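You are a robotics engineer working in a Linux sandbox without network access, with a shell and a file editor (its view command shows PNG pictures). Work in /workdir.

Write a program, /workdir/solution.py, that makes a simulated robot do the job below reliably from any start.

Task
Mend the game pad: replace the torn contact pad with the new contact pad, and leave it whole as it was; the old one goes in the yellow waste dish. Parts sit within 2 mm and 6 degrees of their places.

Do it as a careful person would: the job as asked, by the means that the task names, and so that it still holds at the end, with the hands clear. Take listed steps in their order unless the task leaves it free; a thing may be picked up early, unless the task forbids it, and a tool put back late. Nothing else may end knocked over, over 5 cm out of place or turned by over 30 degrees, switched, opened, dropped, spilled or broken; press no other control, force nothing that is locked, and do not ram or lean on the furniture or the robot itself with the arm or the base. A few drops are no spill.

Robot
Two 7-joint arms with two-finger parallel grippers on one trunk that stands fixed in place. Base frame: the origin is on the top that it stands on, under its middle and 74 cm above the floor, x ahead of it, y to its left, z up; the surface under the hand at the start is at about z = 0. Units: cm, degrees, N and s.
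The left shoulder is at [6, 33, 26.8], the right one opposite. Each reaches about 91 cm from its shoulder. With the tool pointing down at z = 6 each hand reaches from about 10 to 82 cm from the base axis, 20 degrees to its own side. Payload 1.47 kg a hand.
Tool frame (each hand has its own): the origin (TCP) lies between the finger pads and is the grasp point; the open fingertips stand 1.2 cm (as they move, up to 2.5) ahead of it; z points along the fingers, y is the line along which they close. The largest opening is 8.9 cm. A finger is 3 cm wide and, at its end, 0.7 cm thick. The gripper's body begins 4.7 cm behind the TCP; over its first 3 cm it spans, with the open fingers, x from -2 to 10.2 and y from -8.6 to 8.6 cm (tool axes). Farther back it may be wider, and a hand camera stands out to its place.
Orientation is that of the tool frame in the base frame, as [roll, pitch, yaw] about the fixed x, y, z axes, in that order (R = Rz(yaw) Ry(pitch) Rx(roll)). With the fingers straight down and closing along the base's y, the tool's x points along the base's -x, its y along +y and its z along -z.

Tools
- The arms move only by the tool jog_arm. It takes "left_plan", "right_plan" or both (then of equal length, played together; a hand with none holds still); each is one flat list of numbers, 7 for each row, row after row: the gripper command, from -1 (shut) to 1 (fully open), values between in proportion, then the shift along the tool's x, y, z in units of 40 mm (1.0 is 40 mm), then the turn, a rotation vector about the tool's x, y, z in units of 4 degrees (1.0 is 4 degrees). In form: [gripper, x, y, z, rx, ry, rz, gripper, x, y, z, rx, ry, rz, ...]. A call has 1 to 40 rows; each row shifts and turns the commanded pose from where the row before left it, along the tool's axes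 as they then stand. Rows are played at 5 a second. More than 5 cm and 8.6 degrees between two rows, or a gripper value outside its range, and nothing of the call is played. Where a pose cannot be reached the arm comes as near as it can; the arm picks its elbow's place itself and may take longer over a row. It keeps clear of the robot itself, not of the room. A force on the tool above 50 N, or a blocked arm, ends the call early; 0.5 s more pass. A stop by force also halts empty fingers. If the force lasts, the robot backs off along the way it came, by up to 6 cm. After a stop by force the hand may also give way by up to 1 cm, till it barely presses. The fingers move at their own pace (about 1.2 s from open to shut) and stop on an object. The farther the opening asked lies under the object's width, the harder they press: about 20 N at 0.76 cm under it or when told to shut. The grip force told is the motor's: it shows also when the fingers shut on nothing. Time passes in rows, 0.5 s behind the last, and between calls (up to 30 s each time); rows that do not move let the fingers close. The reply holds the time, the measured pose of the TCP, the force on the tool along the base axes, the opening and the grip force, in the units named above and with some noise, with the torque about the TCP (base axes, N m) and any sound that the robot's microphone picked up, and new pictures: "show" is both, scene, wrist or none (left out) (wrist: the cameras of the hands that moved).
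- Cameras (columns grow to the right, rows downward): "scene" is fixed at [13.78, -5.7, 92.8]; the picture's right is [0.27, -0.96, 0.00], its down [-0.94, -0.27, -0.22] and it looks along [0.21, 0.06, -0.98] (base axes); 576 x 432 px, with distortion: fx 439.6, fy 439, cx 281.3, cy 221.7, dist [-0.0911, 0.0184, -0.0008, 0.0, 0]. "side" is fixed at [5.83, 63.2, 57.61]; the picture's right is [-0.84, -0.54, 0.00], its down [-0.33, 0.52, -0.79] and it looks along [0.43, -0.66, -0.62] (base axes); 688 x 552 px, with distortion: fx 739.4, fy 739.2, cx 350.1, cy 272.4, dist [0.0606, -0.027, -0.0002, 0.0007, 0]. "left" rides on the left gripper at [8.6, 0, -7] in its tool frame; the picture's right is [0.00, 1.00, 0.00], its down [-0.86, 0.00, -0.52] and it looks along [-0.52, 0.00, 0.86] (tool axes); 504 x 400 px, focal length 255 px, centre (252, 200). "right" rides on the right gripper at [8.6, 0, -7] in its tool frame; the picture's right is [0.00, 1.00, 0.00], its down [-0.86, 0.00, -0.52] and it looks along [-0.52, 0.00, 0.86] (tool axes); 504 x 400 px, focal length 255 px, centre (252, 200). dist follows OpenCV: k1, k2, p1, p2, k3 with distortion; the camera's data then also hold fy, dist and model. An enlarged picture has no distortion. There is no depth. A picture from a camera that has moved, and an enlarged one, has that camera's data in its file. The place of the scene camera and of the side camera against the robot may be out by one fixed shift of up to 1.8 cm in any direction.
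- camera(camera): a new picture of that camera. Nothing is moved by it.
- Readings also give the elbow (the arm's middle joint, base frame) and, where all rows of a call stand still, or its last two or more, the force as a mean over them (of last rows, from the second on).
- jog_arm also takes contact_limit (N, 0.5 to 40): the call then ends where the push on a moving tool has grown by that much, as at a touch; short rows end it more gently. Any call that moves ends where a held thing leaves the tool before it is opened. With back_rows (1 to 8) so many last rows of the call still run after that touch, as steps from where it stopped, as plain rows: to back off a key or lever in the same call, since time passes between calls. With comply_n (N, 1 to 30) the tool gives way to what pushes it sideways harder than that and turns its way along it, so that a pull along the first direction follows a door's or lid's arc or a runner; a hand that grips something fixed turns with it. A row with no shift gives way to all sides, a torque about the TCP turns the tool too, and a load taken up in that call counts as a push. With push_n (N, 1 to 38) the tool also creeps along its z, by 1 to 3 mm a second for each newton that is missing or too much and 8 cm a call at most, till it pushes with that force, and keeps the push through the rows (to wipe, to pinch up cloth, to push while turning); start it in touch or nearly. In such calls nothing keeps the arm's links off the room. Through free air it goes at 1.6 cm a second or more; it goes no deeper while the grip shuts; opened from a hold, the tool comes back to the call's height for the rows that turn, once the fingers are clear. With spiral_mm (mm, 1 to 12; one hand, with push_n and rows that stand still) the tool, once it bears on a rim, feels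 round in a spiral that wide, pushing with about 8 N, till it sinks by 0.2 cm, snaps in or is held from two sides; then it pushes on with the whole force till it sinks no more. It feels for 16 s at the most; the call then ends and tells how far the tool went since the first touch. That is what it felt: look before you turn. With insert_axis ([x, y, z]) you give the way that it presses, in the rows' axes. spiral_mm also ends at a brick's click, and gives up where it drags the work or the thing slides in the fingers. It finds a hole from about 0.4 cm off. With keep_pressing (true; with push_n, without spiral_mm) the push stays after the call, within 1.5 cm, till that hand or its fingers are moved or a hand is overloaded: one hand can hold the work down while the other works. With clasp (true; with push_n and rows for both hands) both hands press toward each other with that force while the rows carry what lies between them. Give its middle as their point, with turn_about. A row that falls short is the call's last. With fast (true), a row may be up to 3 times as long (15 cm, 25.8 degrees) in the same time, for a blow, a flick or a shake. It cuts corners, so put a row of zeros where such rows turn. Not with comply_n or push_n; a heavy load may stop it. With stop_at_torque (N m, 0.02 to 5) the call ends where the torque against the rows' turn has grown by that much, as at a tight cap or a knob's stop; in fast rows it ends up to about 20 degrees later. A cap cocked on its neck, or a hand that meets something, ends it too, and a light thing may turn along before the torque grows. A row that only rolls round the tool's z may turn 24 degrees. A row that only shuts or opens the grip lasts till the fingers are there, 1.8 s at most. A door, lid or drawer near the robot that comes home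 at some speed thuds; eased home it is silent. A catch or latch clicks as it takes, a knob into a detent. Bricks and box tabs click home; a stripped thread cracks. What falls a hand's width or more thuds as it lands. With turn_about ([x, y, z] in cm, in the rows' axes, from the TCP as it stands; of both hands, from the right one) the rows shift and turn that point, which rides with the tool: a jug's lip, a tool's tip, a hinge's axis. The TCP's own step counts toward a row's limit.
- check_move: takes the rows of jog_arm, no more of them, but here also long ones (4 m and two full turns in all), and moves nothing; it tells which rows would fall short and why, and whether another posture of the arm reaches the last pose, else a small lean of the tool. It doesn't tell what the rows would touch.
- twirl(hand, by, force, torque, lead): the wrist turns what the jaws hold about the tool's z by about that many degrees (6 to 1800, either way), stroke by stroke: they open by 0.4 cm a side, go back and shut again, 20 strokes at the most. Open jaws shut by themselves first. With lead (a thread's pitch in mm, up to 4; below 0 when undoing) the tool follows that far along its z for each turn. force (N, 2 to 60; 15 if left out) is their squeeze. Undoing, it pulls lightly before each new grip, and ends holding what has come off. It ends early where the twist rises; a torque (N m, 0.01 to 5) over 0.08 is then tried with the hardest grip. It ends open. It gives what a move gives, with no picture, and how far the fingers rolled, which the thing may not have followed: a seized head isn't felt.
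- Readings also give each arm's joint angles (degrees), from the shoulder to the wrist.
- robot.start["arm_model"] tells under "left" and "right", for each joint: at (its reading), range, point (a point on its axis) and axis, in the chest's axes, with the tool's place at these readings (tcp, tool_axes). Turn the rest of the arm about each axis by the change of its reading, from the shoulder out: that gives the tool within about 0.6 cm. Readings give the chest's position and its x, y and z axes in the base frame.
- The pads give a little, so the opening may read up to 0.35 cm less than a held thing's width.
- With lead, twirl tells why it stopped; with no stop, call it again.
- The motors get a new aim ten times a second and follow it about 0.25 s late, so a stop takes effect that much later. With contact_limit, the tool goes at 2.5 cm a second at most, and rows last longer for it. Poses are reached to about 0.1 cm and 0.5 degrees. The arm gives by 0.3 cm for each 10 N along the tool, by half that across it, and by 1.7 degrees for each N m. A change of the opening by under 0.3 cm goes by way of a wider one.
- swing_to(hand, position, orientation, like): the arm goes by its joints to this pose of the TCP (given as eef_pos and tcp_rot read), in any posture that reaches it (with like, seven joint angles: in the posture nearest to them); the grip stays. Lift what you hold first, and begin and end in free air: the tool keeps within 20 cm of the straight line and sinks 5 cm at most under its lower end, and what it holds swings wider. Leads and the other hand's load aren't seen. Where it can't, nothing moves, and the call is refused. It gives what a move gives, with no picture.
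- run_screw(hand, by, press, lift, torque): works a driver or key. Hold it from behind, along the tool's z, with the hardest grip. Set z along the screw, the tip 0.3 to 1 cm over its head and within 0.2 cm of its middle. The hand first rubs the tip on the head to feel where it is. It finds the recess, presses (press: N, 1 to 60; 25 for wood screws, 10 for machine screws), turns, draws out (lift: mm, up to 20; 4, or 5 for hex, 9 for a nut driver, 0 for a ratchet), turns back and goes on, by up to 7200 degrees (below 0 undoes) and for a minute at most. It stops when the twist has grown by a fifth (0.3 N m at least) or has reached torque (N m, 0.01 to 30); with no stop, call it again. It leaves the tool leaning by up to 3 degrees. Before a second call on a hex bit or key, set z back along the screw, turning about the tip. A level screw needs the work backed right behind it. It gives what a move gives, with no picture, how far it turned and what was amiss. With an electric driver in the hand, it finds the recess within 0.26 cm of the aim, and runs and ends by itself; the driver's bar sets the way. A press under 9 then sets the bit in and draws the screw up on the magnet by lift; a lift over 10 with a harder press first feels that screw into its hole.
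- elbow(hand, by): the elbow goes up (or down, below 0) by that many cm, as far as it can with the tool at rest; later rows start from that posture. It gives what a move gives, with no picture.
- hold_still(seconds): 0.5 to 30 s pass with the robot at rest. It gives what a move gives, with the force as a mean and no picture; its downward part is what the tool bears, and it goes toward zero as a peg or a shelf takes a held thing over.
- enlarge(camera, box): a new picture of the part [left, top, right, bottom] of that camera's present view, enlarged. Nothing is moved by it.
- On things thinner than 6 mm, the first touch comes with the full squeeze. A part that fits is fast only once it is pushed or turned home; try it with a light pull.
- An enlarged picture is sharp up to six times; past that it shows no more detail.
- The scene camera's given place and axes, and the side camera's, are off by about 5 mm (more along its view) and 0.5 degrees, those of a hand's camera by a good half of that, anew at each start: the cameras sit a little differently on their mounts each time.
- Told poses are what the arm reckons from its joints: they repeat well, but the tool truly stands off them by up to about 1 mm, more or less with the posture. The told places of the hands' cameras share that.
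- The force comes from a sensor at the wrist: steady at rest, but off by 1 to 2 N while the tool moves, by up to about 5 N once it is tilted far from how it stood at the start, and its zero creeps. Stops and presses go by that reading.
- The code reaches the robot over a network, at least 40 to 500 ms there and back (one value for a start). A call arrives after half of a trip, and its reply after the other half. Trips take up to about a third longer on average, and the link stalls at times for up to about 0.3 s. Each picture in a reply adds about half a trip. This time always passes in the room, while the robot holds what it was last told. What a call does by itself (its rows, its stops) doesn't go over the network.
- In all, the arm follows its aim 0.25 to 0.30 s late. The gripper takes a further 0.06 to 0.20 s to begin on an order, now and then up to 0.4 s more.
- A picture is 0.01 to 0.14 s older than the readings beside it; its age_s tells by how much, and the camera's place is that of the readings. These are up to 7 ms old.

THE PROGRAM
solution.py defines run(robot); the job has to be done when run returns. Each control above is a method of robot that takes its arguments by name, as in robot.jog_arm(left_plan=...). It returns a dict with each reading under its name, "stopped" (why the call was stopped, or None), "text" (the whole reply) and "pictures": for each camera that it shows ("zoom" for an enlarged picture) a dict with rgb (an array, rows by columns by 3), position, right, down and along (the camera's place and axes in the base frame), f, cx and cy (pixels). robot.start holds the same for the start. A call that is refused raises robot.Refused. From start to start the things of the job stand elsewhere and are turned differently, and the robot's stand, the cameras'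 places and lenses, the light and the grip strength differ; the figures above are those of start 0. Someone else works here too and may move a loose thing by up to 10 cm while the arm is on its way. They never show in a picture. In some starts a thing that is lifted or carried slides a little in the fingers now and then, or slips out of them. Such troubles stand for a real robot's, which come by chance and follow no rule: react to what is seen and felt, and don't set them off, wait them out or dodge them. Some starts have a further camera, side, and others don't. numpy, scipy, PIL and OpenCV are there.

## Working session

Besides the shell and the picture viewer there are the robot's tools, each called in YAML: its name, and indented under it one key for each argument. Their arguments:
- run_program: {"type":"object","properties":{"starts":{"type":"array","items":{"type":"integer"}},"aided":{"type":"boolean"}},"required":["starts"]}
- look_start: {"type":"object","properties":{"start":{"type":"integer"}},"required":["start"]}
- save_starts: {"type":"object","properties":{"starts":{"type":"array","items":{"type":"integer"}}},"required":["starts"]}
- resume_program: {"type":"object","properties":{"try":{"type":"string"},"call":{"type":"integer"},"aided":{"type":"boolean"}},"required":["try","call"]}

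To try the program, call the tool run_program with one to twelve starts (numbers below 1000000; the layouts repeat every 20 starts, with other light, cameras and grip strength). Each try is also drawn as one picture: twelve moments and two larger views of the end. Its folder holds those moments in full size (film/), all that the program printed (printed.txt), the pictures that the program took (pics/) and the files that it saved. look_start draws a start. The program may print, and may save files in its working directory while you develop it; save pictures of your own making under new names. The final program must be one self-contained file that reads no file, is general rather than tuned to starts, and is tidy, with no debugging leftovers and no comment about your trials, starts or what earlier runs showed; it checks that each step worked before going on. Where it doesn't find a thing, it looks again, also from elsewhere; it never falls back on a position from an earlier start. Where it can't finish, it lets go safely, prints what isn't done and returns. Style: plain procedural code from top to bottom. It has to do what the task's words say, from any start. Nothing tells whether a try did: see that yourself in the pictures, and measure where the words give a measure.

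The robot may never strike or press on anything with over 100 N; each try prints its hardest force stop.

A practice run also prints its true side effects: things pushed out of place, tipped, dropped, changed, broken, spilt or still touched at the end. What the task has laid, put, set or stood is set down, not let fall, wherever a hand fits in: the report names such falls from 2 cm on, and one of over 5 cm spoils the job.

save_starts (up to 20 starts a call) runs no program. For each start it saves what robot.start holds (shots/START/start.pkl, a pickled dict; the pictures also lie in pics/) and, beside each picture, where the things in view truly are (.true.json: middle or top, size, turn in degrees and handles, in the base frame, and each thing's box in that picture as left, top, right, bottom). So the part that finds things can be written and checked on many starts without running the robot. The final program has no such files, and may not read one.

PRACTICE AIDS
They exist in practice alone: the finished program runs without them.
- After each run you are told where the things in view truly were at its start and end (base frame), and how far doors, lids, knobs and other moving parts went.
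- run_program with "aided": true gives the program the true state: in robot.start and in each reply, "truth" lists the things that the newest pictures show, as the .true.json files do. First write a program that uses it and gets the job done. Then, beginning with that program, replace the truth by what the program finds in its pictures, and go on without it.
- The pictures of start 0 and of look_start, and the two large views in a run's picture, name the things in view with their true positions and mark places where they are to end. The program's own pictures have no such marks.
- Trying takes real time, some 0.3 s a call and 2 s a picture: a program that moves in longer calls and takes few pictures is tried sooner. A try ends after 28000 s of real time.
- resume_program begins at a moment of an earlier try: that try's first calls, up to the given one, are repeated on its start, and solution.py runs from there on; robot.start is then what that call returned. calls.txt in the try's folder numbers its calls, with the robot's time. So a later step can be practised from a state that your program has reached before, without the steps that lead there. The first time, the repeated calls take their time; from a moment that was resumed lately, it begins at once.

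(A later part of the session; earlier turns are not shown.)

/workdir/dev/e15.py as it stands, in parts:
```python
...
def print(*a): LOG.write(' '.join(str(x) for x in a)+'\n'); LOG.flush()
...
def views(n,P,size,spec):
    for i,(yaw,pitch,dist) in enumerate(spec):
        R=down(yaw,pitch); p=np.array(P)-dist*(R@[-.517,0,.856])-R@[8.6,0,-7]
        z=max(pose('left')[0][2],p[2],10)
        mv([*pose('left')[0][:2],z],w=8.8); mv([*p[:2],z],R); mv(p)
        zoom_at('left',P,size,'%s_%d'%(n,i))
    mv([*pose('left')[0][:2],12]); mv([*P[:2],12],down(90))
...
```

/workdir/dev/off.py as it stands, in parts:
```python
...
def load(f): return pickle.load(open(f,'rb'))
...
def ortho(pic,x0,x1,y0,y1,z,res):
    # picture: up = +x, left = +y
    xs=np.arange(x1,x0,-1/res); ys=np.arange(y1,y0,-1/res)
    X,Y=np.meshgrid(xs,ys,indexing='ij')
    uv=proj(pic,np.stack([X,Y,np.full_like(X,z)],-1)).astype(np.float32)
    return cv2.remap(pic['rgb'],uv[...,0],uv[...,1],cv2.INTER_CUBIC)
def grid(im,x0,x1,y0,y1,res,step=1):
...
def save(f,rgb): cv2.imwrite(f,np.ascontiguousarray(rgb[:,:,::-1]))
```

View /workdir/pics/m.png

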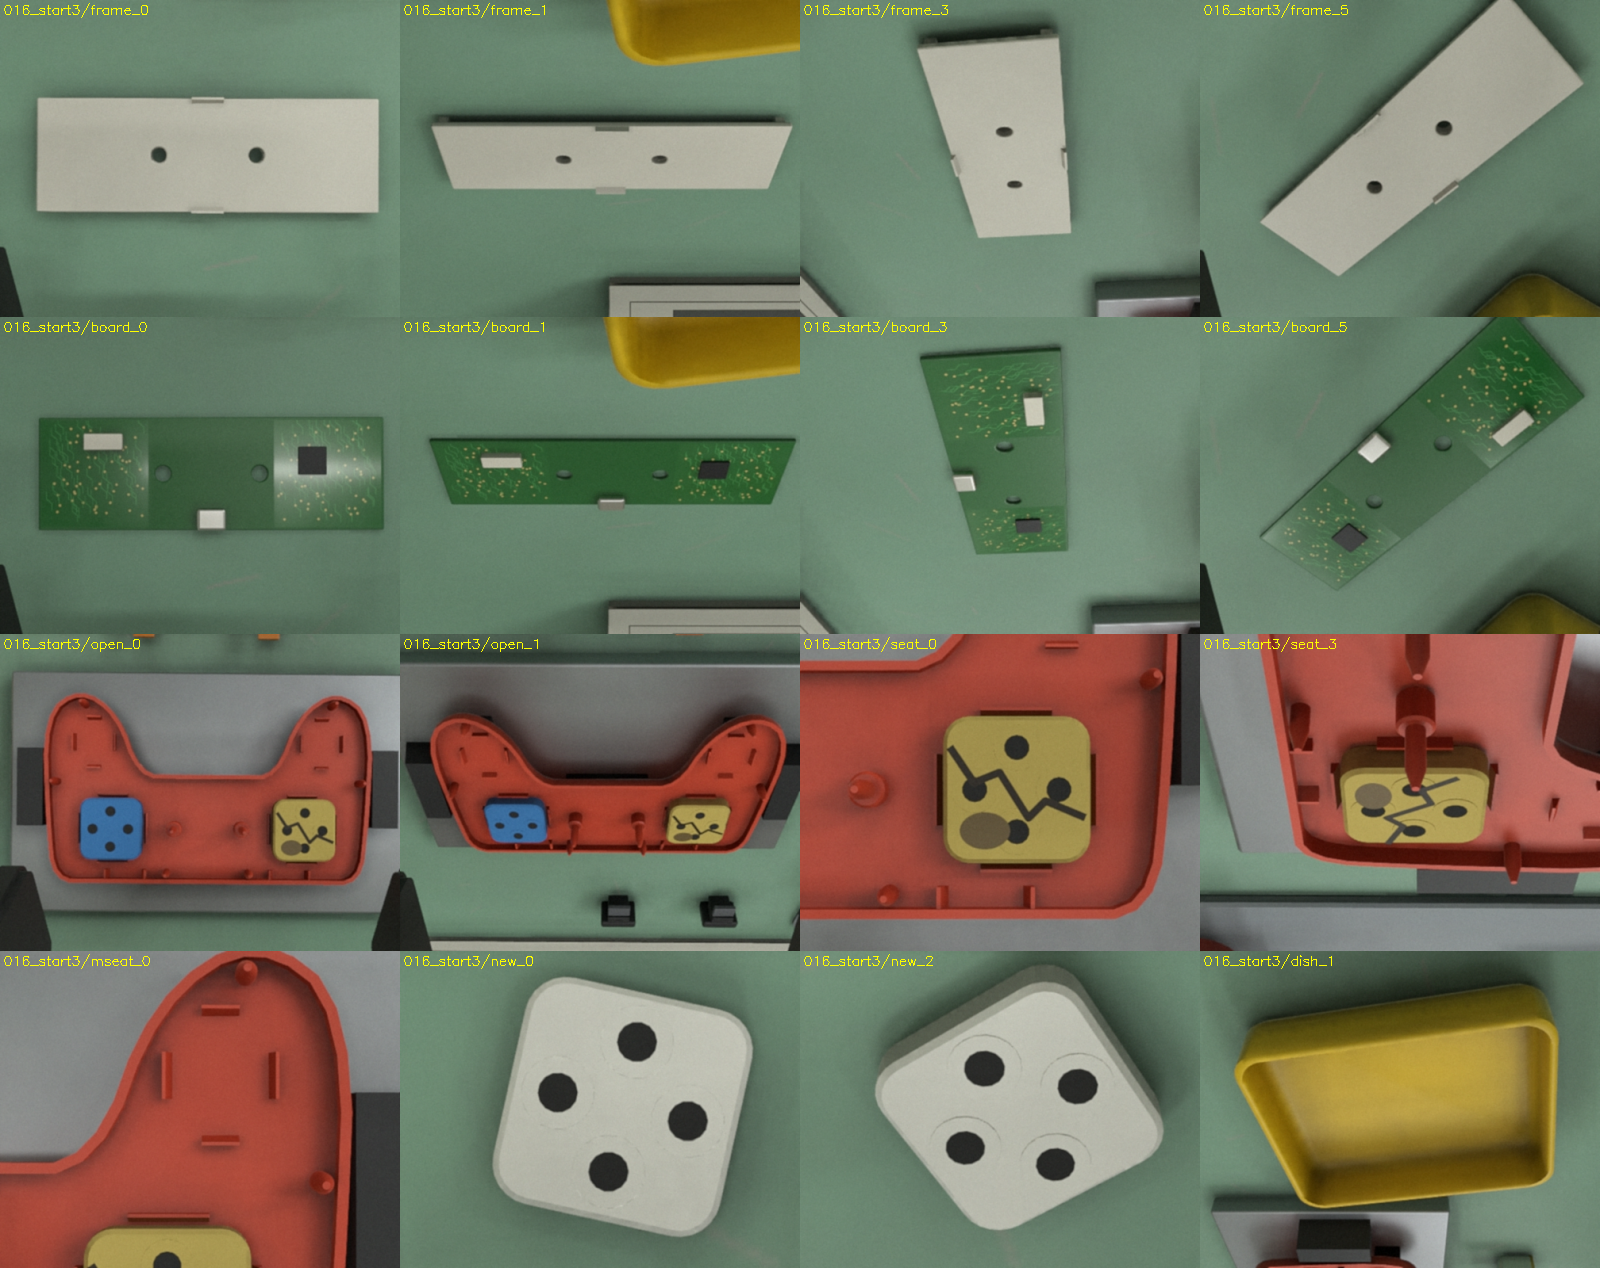

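```bash
mkdir -p /workdir/src; cd /workdir; cat > src/a_head.py <<'EOF'
"""Mend the game pad: take it apart, swap the torn contact pad for the new one, and put it together again.

The left arm does the work and its hand camera does the seeing. Every thing is described by a few
convex solids, whose edges are fitted to the pictures and which also tell where the fingers have room.
Lengths are in cm, angles in degrees, forces in N. Poses are 4 x 4 matrices in the base frame.
"""
from types import SimpleNamespace

import cv2
import numpy as np
from scipy.spatial import ConvexHull
from scipy.spatial.transform import Rotation


# ---------------------------------------------------------------------------------------------- poses

def place(x=0.0, y=0.0, z=0.0, yaw=0.0):
    return nudge([x, y, z, 0, 0, yaw])


def nudge(step):
    """The pose given by a shift and a rotation vector."""
    pose = np.eye(4)
    pose[:3, :3] = Rotation.from_rotvec(step[3:6], degrees=True).as_matrix()
    pose[:3, 3] = step[:3]
    return pose


def difference(start, end):
    """The shift and rotation vector that lead from start to end, in the axes of start."""
    step = inverse(start) @ end
    return np.r_[step[:3, 3], Rotation.from_matrix(step[:3, :3]).as_rotvec(degrees=True)]


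def inverse(pose):
    return np.linalg.inv(pose)


def moved(pose, points):
    return np.asarray(points, float) @ pose[:3, :3].T + pose[:3, 3]


def unit(vectors):
    return vectors / (np.linalg.norm(vectors, axis=-1, keepdims=True) + 1e-9)


def yaw_of(pose):
    return np.degrees(np.arctan2(-pose[0, 1], pose[1, 1]))


def tilt_of(pose):
    return np.degrees(np.arccos(np.clip(pose[2, 2], -1, 1)))


# --------------------------------------------------------------------------------------------- solids

def solid(points, colour):
    """The convex hull of the points, with its planes and with the two faces of each edge."""
    points = np.array(points, float)
    hull = ConvexHull(points)
    face = np.repeat(np.arange(len(hull.simplices)), 3)
    other = hull.neighbors.ravel()
    ends = hull.simplices[:, [[1, 2], [0, 2], [0, 1]]].reshape(-1, 2)
    normals = hull.equations[:, :3]
    real = (face < other) & (np.sum(normals[face] * normals[other], 1) < 0.9999)
    corners = points[hull.vertices]
    centre = (corners.min(0) + corners.max(0)) / 2
    return SimpleNamespace(
        planes=np.unique(hull.equations.round(5), axis=0), corners=corners, centre=centre,
        radius=np.linalg.norm(corners - centre, axis=1).max(), edges=points[ends[real]],
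        sides=np.stack([normals[face[real]], normals[other[real]]], 1), colour=np.array(colour, float))


def block(x, y, z, colour, corner=0.0, edge=0.0):
    """A box between the given limits; corner rounds it as seen from above, edge rounds its top and bottom."""
    low, high = np.sort([x, y, z]).T
    corner = max(corner, edge)
    core = (high - low) / 2 - [corner, corner, edge]
    arc = np.radians([0, 30, 60, 90])
    octant = [core + [(corner - edge + edge * np.cos(b)) * np.cos(a),
                      (corner - edge + edge * np.cos(b)) * np.sin(a), edge * np.sin(b)] for a in arc for b in arc]
    signs = np.array([[i, j, k] for i in (-1, 1) for j in (-1, 1) for k in (-1, 1)])
    return solid((signs[:, None] * octant).reshape(-1, 3) + (low + high) / 2, colour)


def post(x, y, rings, colour):
    """A round solid through rings of (radius, height)."""
    angles = np.radians(np.arange(0, 360, 22.5))
    return solid([[x + r * np.cos(a), y + r * np.sin(a), z] for r, z in rings for a in angles], colour)


def wall(outline, thickness, z, colour):
    """Solids along the inside of a closed outline that runs counter-clockwise."""
    outer = np.array(outline, float)
    inner = inset(outer, thickness)
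    return [solid([[*p, h] for p in (outer[i - 1], outer[i], inner[i - 1], inner[i]) for h in z], colour)
            for i in range(len(outer))]


def inset(outline, by):
    along = unit(np.roll(outline, -1, 0) - outline)
    normal = unit(along + np.roll(along, 1, 0)) @ [[0, 1], [-1, 0]]
    return outline + by * normal / np.sum(normal * (along @ [[0, 1], [-1, 0]]), 1, keepdims=True)


def cast(things, origin, rays):
    """Follows unit rays to the first of the (solids, pose) things: depth, its index, colour and normal."""
    depth, owner = np.full(len(rays), 1e3), np.full(len(rays), -1)
    colour, normal = np.zeros((len(rays), 3)), np.zeros((len(rays), 3))
    for index, (solids, pose) in enumerate(things):
        start, ways = moved(inverse(pose), origin), rays @ pose[:3, :3]
        for piece in solids:
            offset = piece.centre - start
            near = np.flatnonzero(offset @ offset - (ways @ offset) ** 2 < piece.radius ** 2)
            if len(near) == 0:
                continue
            slope = ways[near] @ piece.planes[:, :3].T + 1e-12
            reach = -(piece.planes[:, :3] @ start + piece.planes[:, 3]) / slope
            entries = np.where(slope < 0, reach, -np.inf)
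            entry = entries.max(1)
            hit = (entry > 0) & (entry < np.where(slope > 0, reach, np.inf).min(1)) & (entry < depth[near])
            near = near[hit]
            depth[near], owner[near], colour[near] = entry[hit], index, piece.colour
            normal[near] = piece.planes[entries[hit].argmax(1), :3] @ pose[:3, :3].T
    return depth, owner, colour, normal


def clearance(things, points):
    """How far each point is outside the nearest of the things; below zero where it is inside one."""
    room = np.full(len(points), 1.0)
    for solids, pose in things:
        local = moved(inverse(pose), points)
        low, high = local.min(0) - 1, local.max(0) + 1
        for piece in solids:
            if (piece.corners.max(0) > low).all() and (piece.corners.min(0) < high).all():
                room = np.minimum(room, (local @ piece.planes[:, :3].T + piece.planes[:, 3]).max(1))
    return room

EOF
python - <<'EOF'
import sys; sys.path.insert(0,'dev')
from off import *
p=load('runs/016_start3/open_0.pkl'); print({k:(v if k not in('rgb','reading') else '') for k,v in p.items()})
q=load('runs/013_start3/survey.pkl'); print({k:(v if k not in('rgb','reading') else '') for k,v in q.items()})
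im=grid(ortho(p,28.5,42,1,21,2.6,70),28.5,42,1,21,70)
save('pics/m.png',im)
EOF
```

```text
{'position': array([35.2 , 10.98, 22.14]), 'right': array([-0.0076,  1.    ,  0.0047]), 'down': array([1.    , 0.0075, 0.0038]), 'along': array([ 0.0037,  0.0047, -1.    ]), 'f': 526.4, 'cx': 255.1, 'cy': 202.1, 'age_s': 0.037, 'rgb': '', 'reading': ''}
{'position': array([29.86,  1.18, 48.4 ]), 'right': array([-1.0e+00, -7.0e-04, -5.5e-03]), 'down': array([-8.0e-04,  1.0e+00,  8.1e-03]), 'along': array([ 0.0055,  0.0081, -1.    ]), 'f': 255.3, 'cx': 252.0, 'cy': 200.0, 'age_s': 0.022, 'rgb': '', 'reading': ''}
```

View /workdir/pics/m.png

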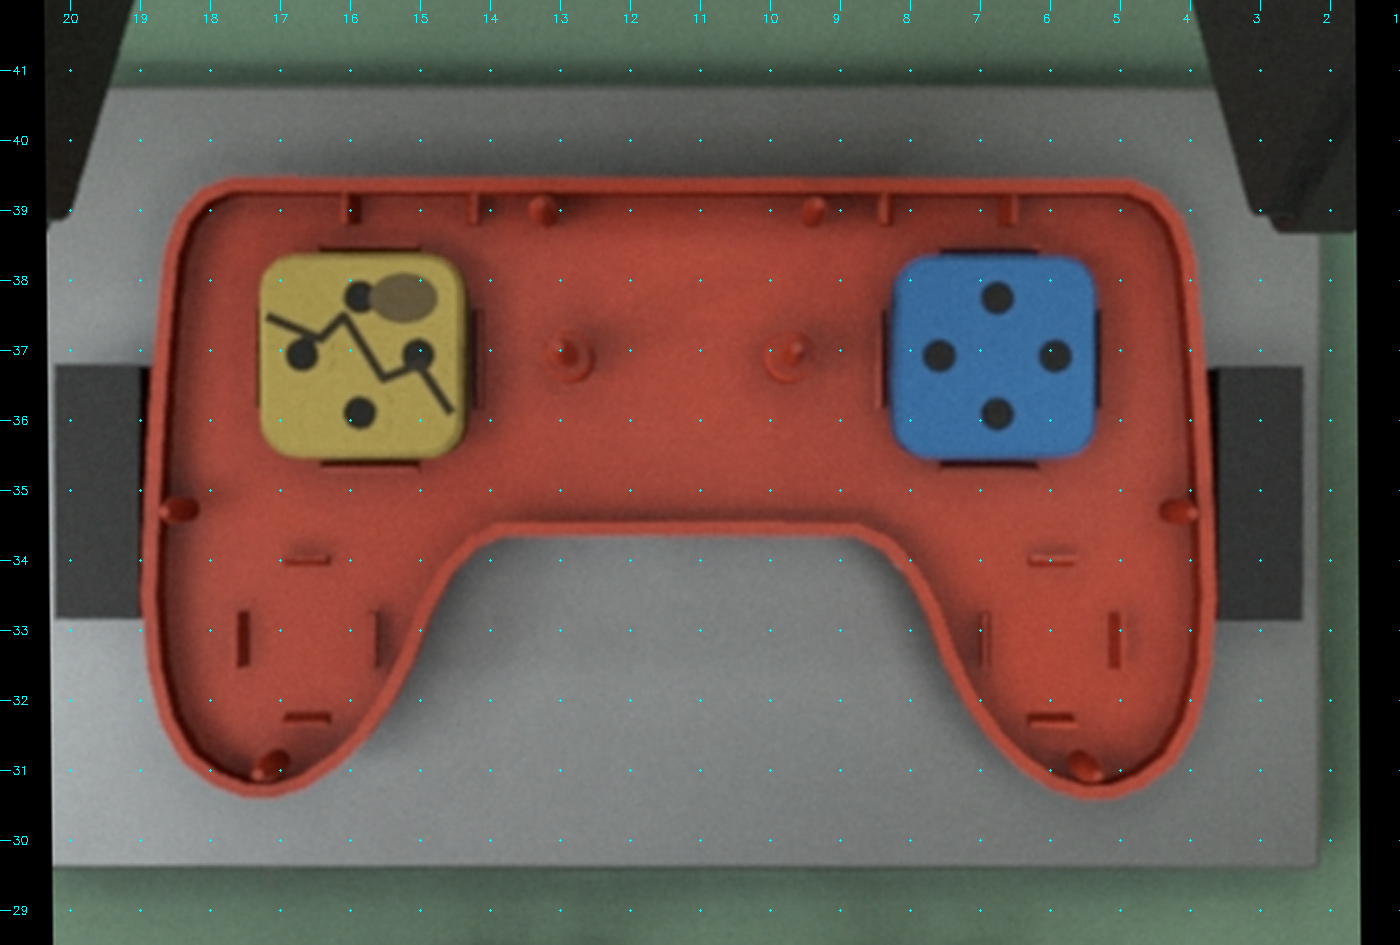

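```bash
cd /workdir; cat > src/c_see.py <<'EOF'

# --------------------------------------------------------------------------------------------- seeing

def camera_of(view):
    return view.camera @ state.lens


def pixels(view, points):
    local = moved(inverse(camera_of(view)), points)
    return view.centre + view.f * local[:, :2] / np.maximum(local[:, 2:], 0.1)


def rays_through(view, spots):
    return unit(np.c_[(spots - view.centre) / view.f, np.ones(len(spots))] @ camera_of(view)[:3, :3].T)


def sample(image, spots):
    spots = np.asarray(spots, np.float32)
    return cv2.remap(image, spots[..., 0], spots[..., 1], cv2.INTER_LINEAR, borderMode=cv2.BORDER_REPLICATE)


def in_picture(view, spots, margin=4):
    return ((spots > margin) & (spots < np.array(view.image.shape[1::-1]) - margin)).all(-1)


def tone(colour):
    """Colours on a scale on which a change of the light is a shift."""
    return np.log(np.asarray(colour, np.float32) + 20)


def render(view, spots, things):
    """What the things would look like at these pixels; the fingers count as one more thing behind the last."""
    depth, owner, colour, normal = cast(things + [(view.fingers, view.tool)], camera_of(view)[:3, 3],
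                                        rays_through(view, spots))
    return depth, owner, tone(colour * (0.62 + 0.38 * normal[:, 2:])), normal


def outline(view, solids, pose, others):
    """Points on the edges that the view should show, their direction across and the change of tone across."""
    eye = camera_of(view)[:3, 3]
    edges = np.concatenate([piece.edges for piece in solids])
    sides = np.concatenate([piece.sides for piece in solids])
    facing = np.einsum('esk,ek->es', sides, moved(inverse(pose), eye) - edges[:, 0]) > 0
    sharp = np.sum(sides[:, 0] * sides[:, 1], 1) < 0.6
    edges = edges[(facing[:, 0] != facing[:, 1]) | (facing.all(1) & sharp)]
    flat = pixels(view, moved(pose, edges.reshape(-1, 3))).reshape(-1, 2, 2)
    length = np.minimum(np.linalg.norm(flat[:, 1] - flat[:, 0], axis=1), 2000)
    total = np.cumsum(length)
    stations = np.arange(1.0, total[-1], max(3.0, total[-1] / 900))
    which = np.searchsorted(total, stations)
    share = (total[which] - stations) / length[which]
    points = edges[which, 1] + share[:, None] * (edges[which, 0] - edges[which, 1])
    across = unit(flat[which, 1] - flat[which, 0]) @ [[0, 1], [-1, 0]]
    spots = pixels(view, moved(pose, points))
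    inside = in_picture(view, spots)
    points, across, spots = points[inside], across[inside], spots[inside]
    distance = np.linalg.norm(moved(pose, points) - eye, axis=1)
    things = [(solids, pose)] + others
    depth, owner, shade, _ = render(view, np.r_[spots - across, spots + across], things)
    depth, owner, shade = depth.reshape(2, -1), owner.reshape(2, -1), shade.reshape(2, -1, 3)
    change = shade[1] - shade[0]
    shown = ((owner == 0) & (np.abs(depth - distance) < 0.3)).any(0) & (depth > distance - 0.3).all(0)
    shown &= (owner < len(things)).all(0) & (np.linalg.norm(change, axis=1) > 0.2)
    return points[shown], across[shown], change[shown]


def edge_evidence(view, solids, pose, others, reach):
    """For each outline point, how much the picture looks like that edge at 41 steps across it, and by how
    many of these steps it goes across when the thing or the camera is nudged."""
    points, across, change = outline(view, solids, pose, others)
    if len(points) < 3:
        return np.zeros((0, 41)), np.zeros((0, 12)), np.zeros(0)
    world = moved(pose, points)
    spots = pixels(view, world)
    camera = camera_of(view)
    scale = view.f / np.median(moved(inverse(camera), world)[:, 2])
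    step = max(reach * scale / 20, 0.25)
    blur = max(0.9, 0.7 * step)
    image = cv2.GaussianBlur(view.image, (0, 0), blur)
    line = spots[:, None] + across[:, None] * (np.arange(-20, 21) * step)[:, None]
    jump = sample(image, line + 1.6 * blur * across[:, None]) - sample(image, line - 1.6 * blur * across[:, None])
    along = np.maximum(np.einsum('nsk,nk->ns', jump, unit(change)), 0)
    along *= (along / (np.linalg.norm(jump, axis=2) + 1e-6)) ** 2
    slopes = []
    for axis in np.eye(6) * 0.01:
        slopes.append((pixels(view, moved(pose @ nudge(axis), points)),
                       pixels(view, moved(camera @ nudge(-axis) @ inverse(camera), world))))
    slopes = np.einsum('awnk,nk->nwa', np.array(slopes) - spots, across).reshape(-1, 12) / 0.01 / step
    return along, slopes, np.full(len(points), step / scale)


def best_step(evidence, slopes, spread, offset):
    """Searches the nudge that lays most outline points on edges, by narrowing random trials."""
    random = np.random.default_rng(0)
    rows = np.arange(len(evidence))
    free = np.flatnonzero(spread)
    worth = np.pad(evidence / (evidence + 0.25), ((0, 0), (1, 1)))
    mean, shape = np.zeros(len(free)), np.diag(np.minimum(spread[free], 9 / np.abs(slopes[:, free]).max(0)) ** 2)
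    best = mean
    for blur in (2.0, 1.2, 0.8, 0.5, 0.5):
        smooth = cv2.GaussianBlur(worth, (9, 1), blur)
        trials = np.r_[[best], random.multivariate_normal(mean, shape, 1200)]
        cells = np.clip(np.rint(trials @ slopes[:, free].T) + 21, 0, 42).astype(int)
        score = smooth[rows, cells].mean(1) - 0.006 * np.sum(((trials + offset[free]) / spread[free]) ** 2, 1)
        top = trials[np.argsort(-score)[:40]]
        best, mean = top[0], top.mean(0)
        shape = 1.3 * np.cov(top.T).reshape(len(free), -1) + 0.01 * shape
    step = np.zeros(12)
    step[free] = best
    return step


def polished(evidence, slopes, size, spread, offset, step):
    """Refines a nudge by robust least squares on the nearest edges; also gives the share of points that fit."""
    left, middle, right = evidence[:, :-2], evidence[:, 1:-1], evidence[:, 2:]
    peak = (middle > left) & (middle >= right) & (middle > np.maximum(0.05, 0.2 * evidence.max(1, keepdims=True)))
    places = np.arange(-19, 20) + 0.5 * (right - left) / np.maximum(2 * middle - left - right, 1e-6)
    places = np.where(peak, places, 1e3)
    rows, free = np.arange(len(evidence)), np.flatnonzero(spread)
    width = np.maximum(0.06 / size, 3.0)
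    for _ in range(8):
        gaps = places - (slopes @ step)[:, None]
        nearest = np.abs(gaps).argmin(1)
        gap, strength = gaps[rows, nearest], middle[rows, nearest]
        weight = np.maximum(1 - (gap / width) ** 2, 0) ** 2 * strength / (strength + 0.15) * (size / 0.07) ** 2
        system = slopes[:, free].T * weight
        step[free] += np.linalg.solve(system @ slopes[:, free] + np.diag(spread[free] ** -2.0),
                                      system @ gap - (step + offset)[free] / spread[free] ** 2)
    return step, np.mean(np.abs(gap) < 0.7 * width)


def fit(views, solids, guess, others, spread, lens_spread=(0,) * 6):
    """Fits a thing to the views. The spreads tell how far off the guess (in its own axes) and the camera may be.
    Gives the pose and the share of its outline that the pictures confirm."""
    spread = np.array([*spread, *lens_spread], float)
    pose, lens, share = guess, state.lens, 0.0
    size = max(piece.radius + np.linalg.norm(piece.centre) for piece in solids)
    reach = min(2.5 * max(spread[:3].max(), np.radians(spread[3:6].max()) * size, spread[6:9].max()), 1.2)
    for reach in (reach, max(reach / 2, 0.2), max(reach / 4, 0.15), 0.15):
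        found = [edge_evidence(view, solids, pose, others, reach) for view in views]
        evidence, slopes, step_size = (np.concatenate(column) for column in zip(*found))
        if len(evidence) < 20:
            return pose, 0.0
        offset = np.r_[difference(guess, pose), difference(lens, state.lens)]
        step = best_step(evidence, slopes, spread, offset) if reach > 0.15 else np.zeros(12)
        step, share = polished(evidence, slopes, step_size, spread, offset, step)
        pose, state.lens = pose @ nudge(step[:6]), state.lens @ nudge(step[6:])
    return pose, share

EOF
cat > src/b_models.py <<'EOF'

# --------------------------------------------------------------------------------------------- shapes
# Each part has its origin on its underside, with x away from the robot and y along the game pad.

RED, BLACK, WHITE, CREAM = (190, 68, 50), (48, 47, 47), (200, 200, 195), (190, 187, 168)
GREEN, GREY, YELLOW, METAL = (112, 145, 118), (128, 130, 134), (190, 150, 35), (185, 185, 180)

HALF_RIM = np.array([(-2.5, 2.41), (-2.64, 2.8), (-3.0, 3.15), (-3.54, 3.43), (-4.4, 3.78), (-5.17, 4.2),
                     (-5.74, 4.76), (-6.09, 5.31), (-6.19, 5.8), (-6.09, 6.29), (-5.74, 6.88), (-5.1, 7.25),
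                     (-4.3, 7.42), (-3.4, 7.5), (-2.0, 7.48), (-0.19, 7.36), (1.35, 7.2), (1.97, 7.03),
                     (2.35, 6.71), (2.5, 6.26)])
RIM = np.r_[HALF_RIM[::-1], HALF_RIM * [1, -1]]
SIGNS = (-1, 1)


def shell(levels):
    """The game pad's outline, set in by the given amounts at the given heights, as a body and two grips."""
    rings = [np.c_[inset(RIM, by), np.full(len(RIM), z)] for by, z in levels]
    groups = ([*range(6), 19, 20, *range(34, 40)], range(4, 17), range(23, 36), [4, 16, 17, 18], [35, 23, 22, 21])
    return [solid(np.concatenate([ring[list(group)] for ring in rings]), RED) for group in groups]


def pad_shape(colour):
    dots = [post(x, y, [(0.235, 0.5), (0.235, 0.61)], BLACK) for x, y in ((0.8, 0), (-0.8, 0), (0, 0.8), (0, -0.8))]
    return [block((-1.4, 1.4), (-1.4, 1.4), (0, 0.6), colour, 0.6, 0.08)] + dots


def rear_shape():
    return shell([(0, 0), (0, 1.3), (0.08, 1.65), (0.3, 1.95), (0.7, 2.1)]) + [
        block((-1.05, 1.05), (-2.1, 2.1), (2.0, 2.11), (75, 75, 72))]


def cell_shape():
    return [block((-1.4, 1.4), (-1.29, 1.29), (0.01, 0.79), METAL, edge=0.15)] + [
        block((1.32 * s, 1.6 * s), (-1.3, 1.3), (0, 0.8), YELLOW, edge=0.12) for s in SIGNS]


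def key_shape():
    return [block((0.47, 1.17), (-1.2, 1.2), (0, 1.8), BLACK, edge=0.2),
            block((0.12, 0.5), (-0.7, 0.7), (0.45, 1.75), BLACK),
            block((-0.23, 0.12), (-0.7, 0.7), (0, 1.75), BLACK),
            block((-1.13, -0.2), (-0.7, 0.7), (1.38, 1.6), (80, 80, 84))]


def motor_shape():
    return [block((-0.9, 1.0), (-0.8, 0.8), (0, 1.2), METAL, edge=0.25),
            block((-1.0, -0.82), (-0.8, 0.8), (0, 1.2), YELLOW, edge=0.08),
            block((0.35, 0.95), (-0.5, 0.5), (1.1, 1.4), BLACK),
            block((0.35, 2.7), (-0.5, 0.5), (1.38, 1.52), (175, 105, 50))]


def frame_shape():
    solids = [block((-1.8, 1.8), (-5.4, 5.4), (0.34, 0.5), CREAM)]
    for s in SIGNS:
        solids += [block((1.66 * s, 1.8 * s), (-0.5, 0.5), (0.4, 0.68), CREAM),
                   post(0, 1.5 * s, [(0.26, 0), (0.26, 0.505)], (60, 65, 55))]
        solids += [block((1.4 * t, 1.7 * t), (5.0 * s, 5.3 * s), (0, 0.4), CREAM) for t in SIGNS]
    return solids


def board_shape():
    return [block((-1.8, 1.8), (-5.5, 5.5), (0, 0.16), (55, 100, 58)),
            block((1.1, 1.8), (-0.45, 0.45), (0.1, 0.4), METAL),
            block((-1.25, -0.75), (-4.0, -2.8), (0.1, 0.4), WHITE),
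            block((-0.85, 0.05), (2.75, 3.65), (0.1, 0.3), BLACK)]


def jig_shape():
    """The jig with the front shell and the arrow key rubber in it; its origin is on the table, under the cell."""
    solids = [block((-7.7, 4.0), (-9.5, 9.5), (0, 1.0), GREY)] + shell([(0.4, 1.0), (0.3, 1.8), (0, 2.2)])
    solids += wall(RIM, 0.18, (2.2, 2.6), RED)
    solids += [block((-1.4, 1.4), (-5.8, -3.0), (2.2, 2.8), (60, 110, 165), 0.6),
               block((-3.7, -2.5), (-1.8, 1.8), (1.0, 1.5), BLACK)]
    for s in SIGNS:
        solids += [block((-3.65, -0.05), (7.5 * s, 8.7 * s), (1.0, 2.2), BLACK),
                   post(0, 1.5 * s, [(0.36, 2.2), (0.36, 2.9)], RED),
                   post(0, 1.5 * s, [(0.19, 2.9), (0.19, 3.7), (0.07, 4.1)], RED)]
        solids += [post(x, y * s, [(0.17, 2.2), (0.17, 2.75), (0.07, 3.1)], RED)
                   for x, y in ((2.05, 1.85), (-2.15, 6.9), (-5.7, 5.6))]
    return solids


def mat_shape():
    return [block((-15, 15), (-9.5, 9.5), (0, 0.4), GREY, 0.8)] + [
        block((x - 0.75, x + 0.75), (-4, 4), (0.3, 1.2), GREY) for x in (0.7, -5.5)]


def dish_shape():
    arc = np.radians([0, 30, 60, 90])
    edge = [[4.5 * sx + np.cos(a + turn), 3.5 * sy + np.sin(a + turn)] for a in arc[None]
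            for turn, (sx, sy) in zip(np.radians([0, 90, 180, 270]), ((1, 1), (-1, 1), (-1, -1), (1, -1)))]
    edge = np.concatenate([np.transpose(corner) for corner in edge])
    return wall(edge, 0.5, (0, 2.4), YELLOW) + [block((-5, 5), (-4, 4), (0, 0.4), YELLOW, 0.5)]


def tip(opening):
    """How far the fingertips stand ahead of the TCP."""
    return np.sqrt(5.5 ** 2 - (0.8935 - opening / 2) ** 2) - 3.004


def finger_shape(opening, extra):
    """Both fingers and their links in the tool frame, grown by extra."""
    end, inner = tip(opening), opening / 2
    solids = []
    for s in SIGNS:
        solids += [block((-1.62 - extra, 1.62 + extra), (s * (inner - extra), s * (inner + 0.72 + extra)),
                         (end - 4.2, end + extra), BLACK),
                   block((-0.8 - extra, 0.8 + extra), (s * inner, s * (inner + 1.45 + extra)),
                         (end - 4.2, end - 0.85 + extra), BLACK),
                   solid([(x * (1.9 + extra), s * y, z) for x in SIGNS for y, z in (
                       (inner + 0.5, end - 3.0), (inner + 2.3, end - 3.0), (1.0, -4.7), (inner + 4.2, -4.7))], BLACK)]
    return solids


state = SimpleNamespace(lens=np.eye(4))
EOF
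cat > dev/vis.py <<'EOF'
import pickle, json, glob, sys, time
for _f in ('a_head','b_models','c_see'): exec(open('/workdir/src/%s.py'%_f).read())
def loadview(f):
    p=pickle.load(open(f if f.endswith('.pkl') else f+'.pkl','rb')); r=p['reading']
    cam=np.eye(4); cam[:3,:3]=Rotation.from_matrix(np.stack([p['right'],p['down'],p['along']],1)).as_matrix(); cam[:3,3]=p['position']
    tool=np.eye(4); tool[:3,:3]=Rotation.from_euler('xyz',r['left_tcp_rot'],degrees=True).as_matrix(); tool[:3,3]=r['left_eef_pos']
    return SimpleNamespace(rgb=p['rgb'],image=tone(p['rgb']),camera=cam,f=p['f'],centre=np.array([p['cx'],p['cy']])-.5,tool=tool,fingers=finger_shape(r['left_opening'],.1),opening=r['left_opening'],name=f)
TABLE=([block((-20,100),(-70,90),(-1,0),GREEN)],np.eye(4))
def draw(view,solids,pose,others,k=1,im=None,col=(0,255,255)):
    if im is None: im=cv2.resize(view.rgb,None,fx=k,fy=k,interpolation=cv2.INTER_CUBIC)
    pts,_,_=outline(view,solids,pose,others)
    for u,v in (pixels(view,moved(pose,pts))+.5)*k-.5: cv2.circle(im,(int(round(u)),int(round(v))),0 if k<2 else 1,col,-1)
    return im
def sheet(ims,cols,f='/workdir/pics/m.png',w=None):
    if w: ims=[cv2.resize(i,(w,int(i.shape[0]*w/i.shape[1])),interpolation=cv2.INTER_AREA) for i in ims]
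    h=max(i.shape[0] for i in ims); W=max(i.shape[1] for i in ims)
    ims=[np.pad(i,((0,h-i.shape[0]),(0,W-i.shape[1]),(0,0))) for i in ims]
    while len(ims)%cols: ims.append(ims[0]*0)
    cv2.imwrite(f,np.vstack([np.hstack(ims[k:k+cols]) for k in range(0,len(ims),cols)])[:,:,::-1])
def show(p): return np.round(difference(np.eye(4),p),3)
def shifted(solids,pose): return [solid(moved(pose,s.corners),s.colour) for s in solids]
def synth(view,things):
    h,w=view.image.shape[:2]; s=np.stack(np.meshgrid(np.arange(w),np.arange(h)),-1).reshape(-1,2).astype(float)
    return np.clip(np.exp(render(view,s,things)[2])-20,0,255).astype(np.uint8).reshape(h,w,3)
EOF
cat > /tmp/t1.py <<'EOF'
exec(open('/workdir/dev/vis.py').read())
R='/workdir/runs/016_start3/'
V=[loadview(R+'closed_%d'%i) for i in range(5)]
closed=jig_shape()+shifted(rear_shape(),place(0,0,2.6))+shifted(key_shape(),place(2.1,3.8,2.2))+shifted(key_shape(),place(2.1,-3.8,2.2))
t=time.time()
p,s=fit(V,closed,place(37,11),[TABLE],(.3,.3,0,0,0,1),(.3,.3,.3,.4,.4,.4)); print(show(p),s,show(state.lens),time.time()-t)
p,s=fit(V,closed,p,[TABLE],(.1,.1,0,0,0,1),(.1,.1,.1,.4,.4,.4)); print(show(p),s,show(state.lens),time.time()-t)
sheet([draw(v,closed,p,[TABLE]) for v in V]+[synth(V[2],[(closed,p),TABLE])],3)
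EOF
python /tmp/t1.py
```

```text
[37.004 11.068  0.     0.     0.    -0.197] 0.41751269035532995 [-0.231  0.175  0.61   0.07  -0.086  0.008] 0.28256750106811523
[37.004 11.064  0.     0.     0.    -0.189] 0.4155019059720457 [-0.234  0.185  0.613  0.099 -0.09  -0.003] 0.5237898826599121
```

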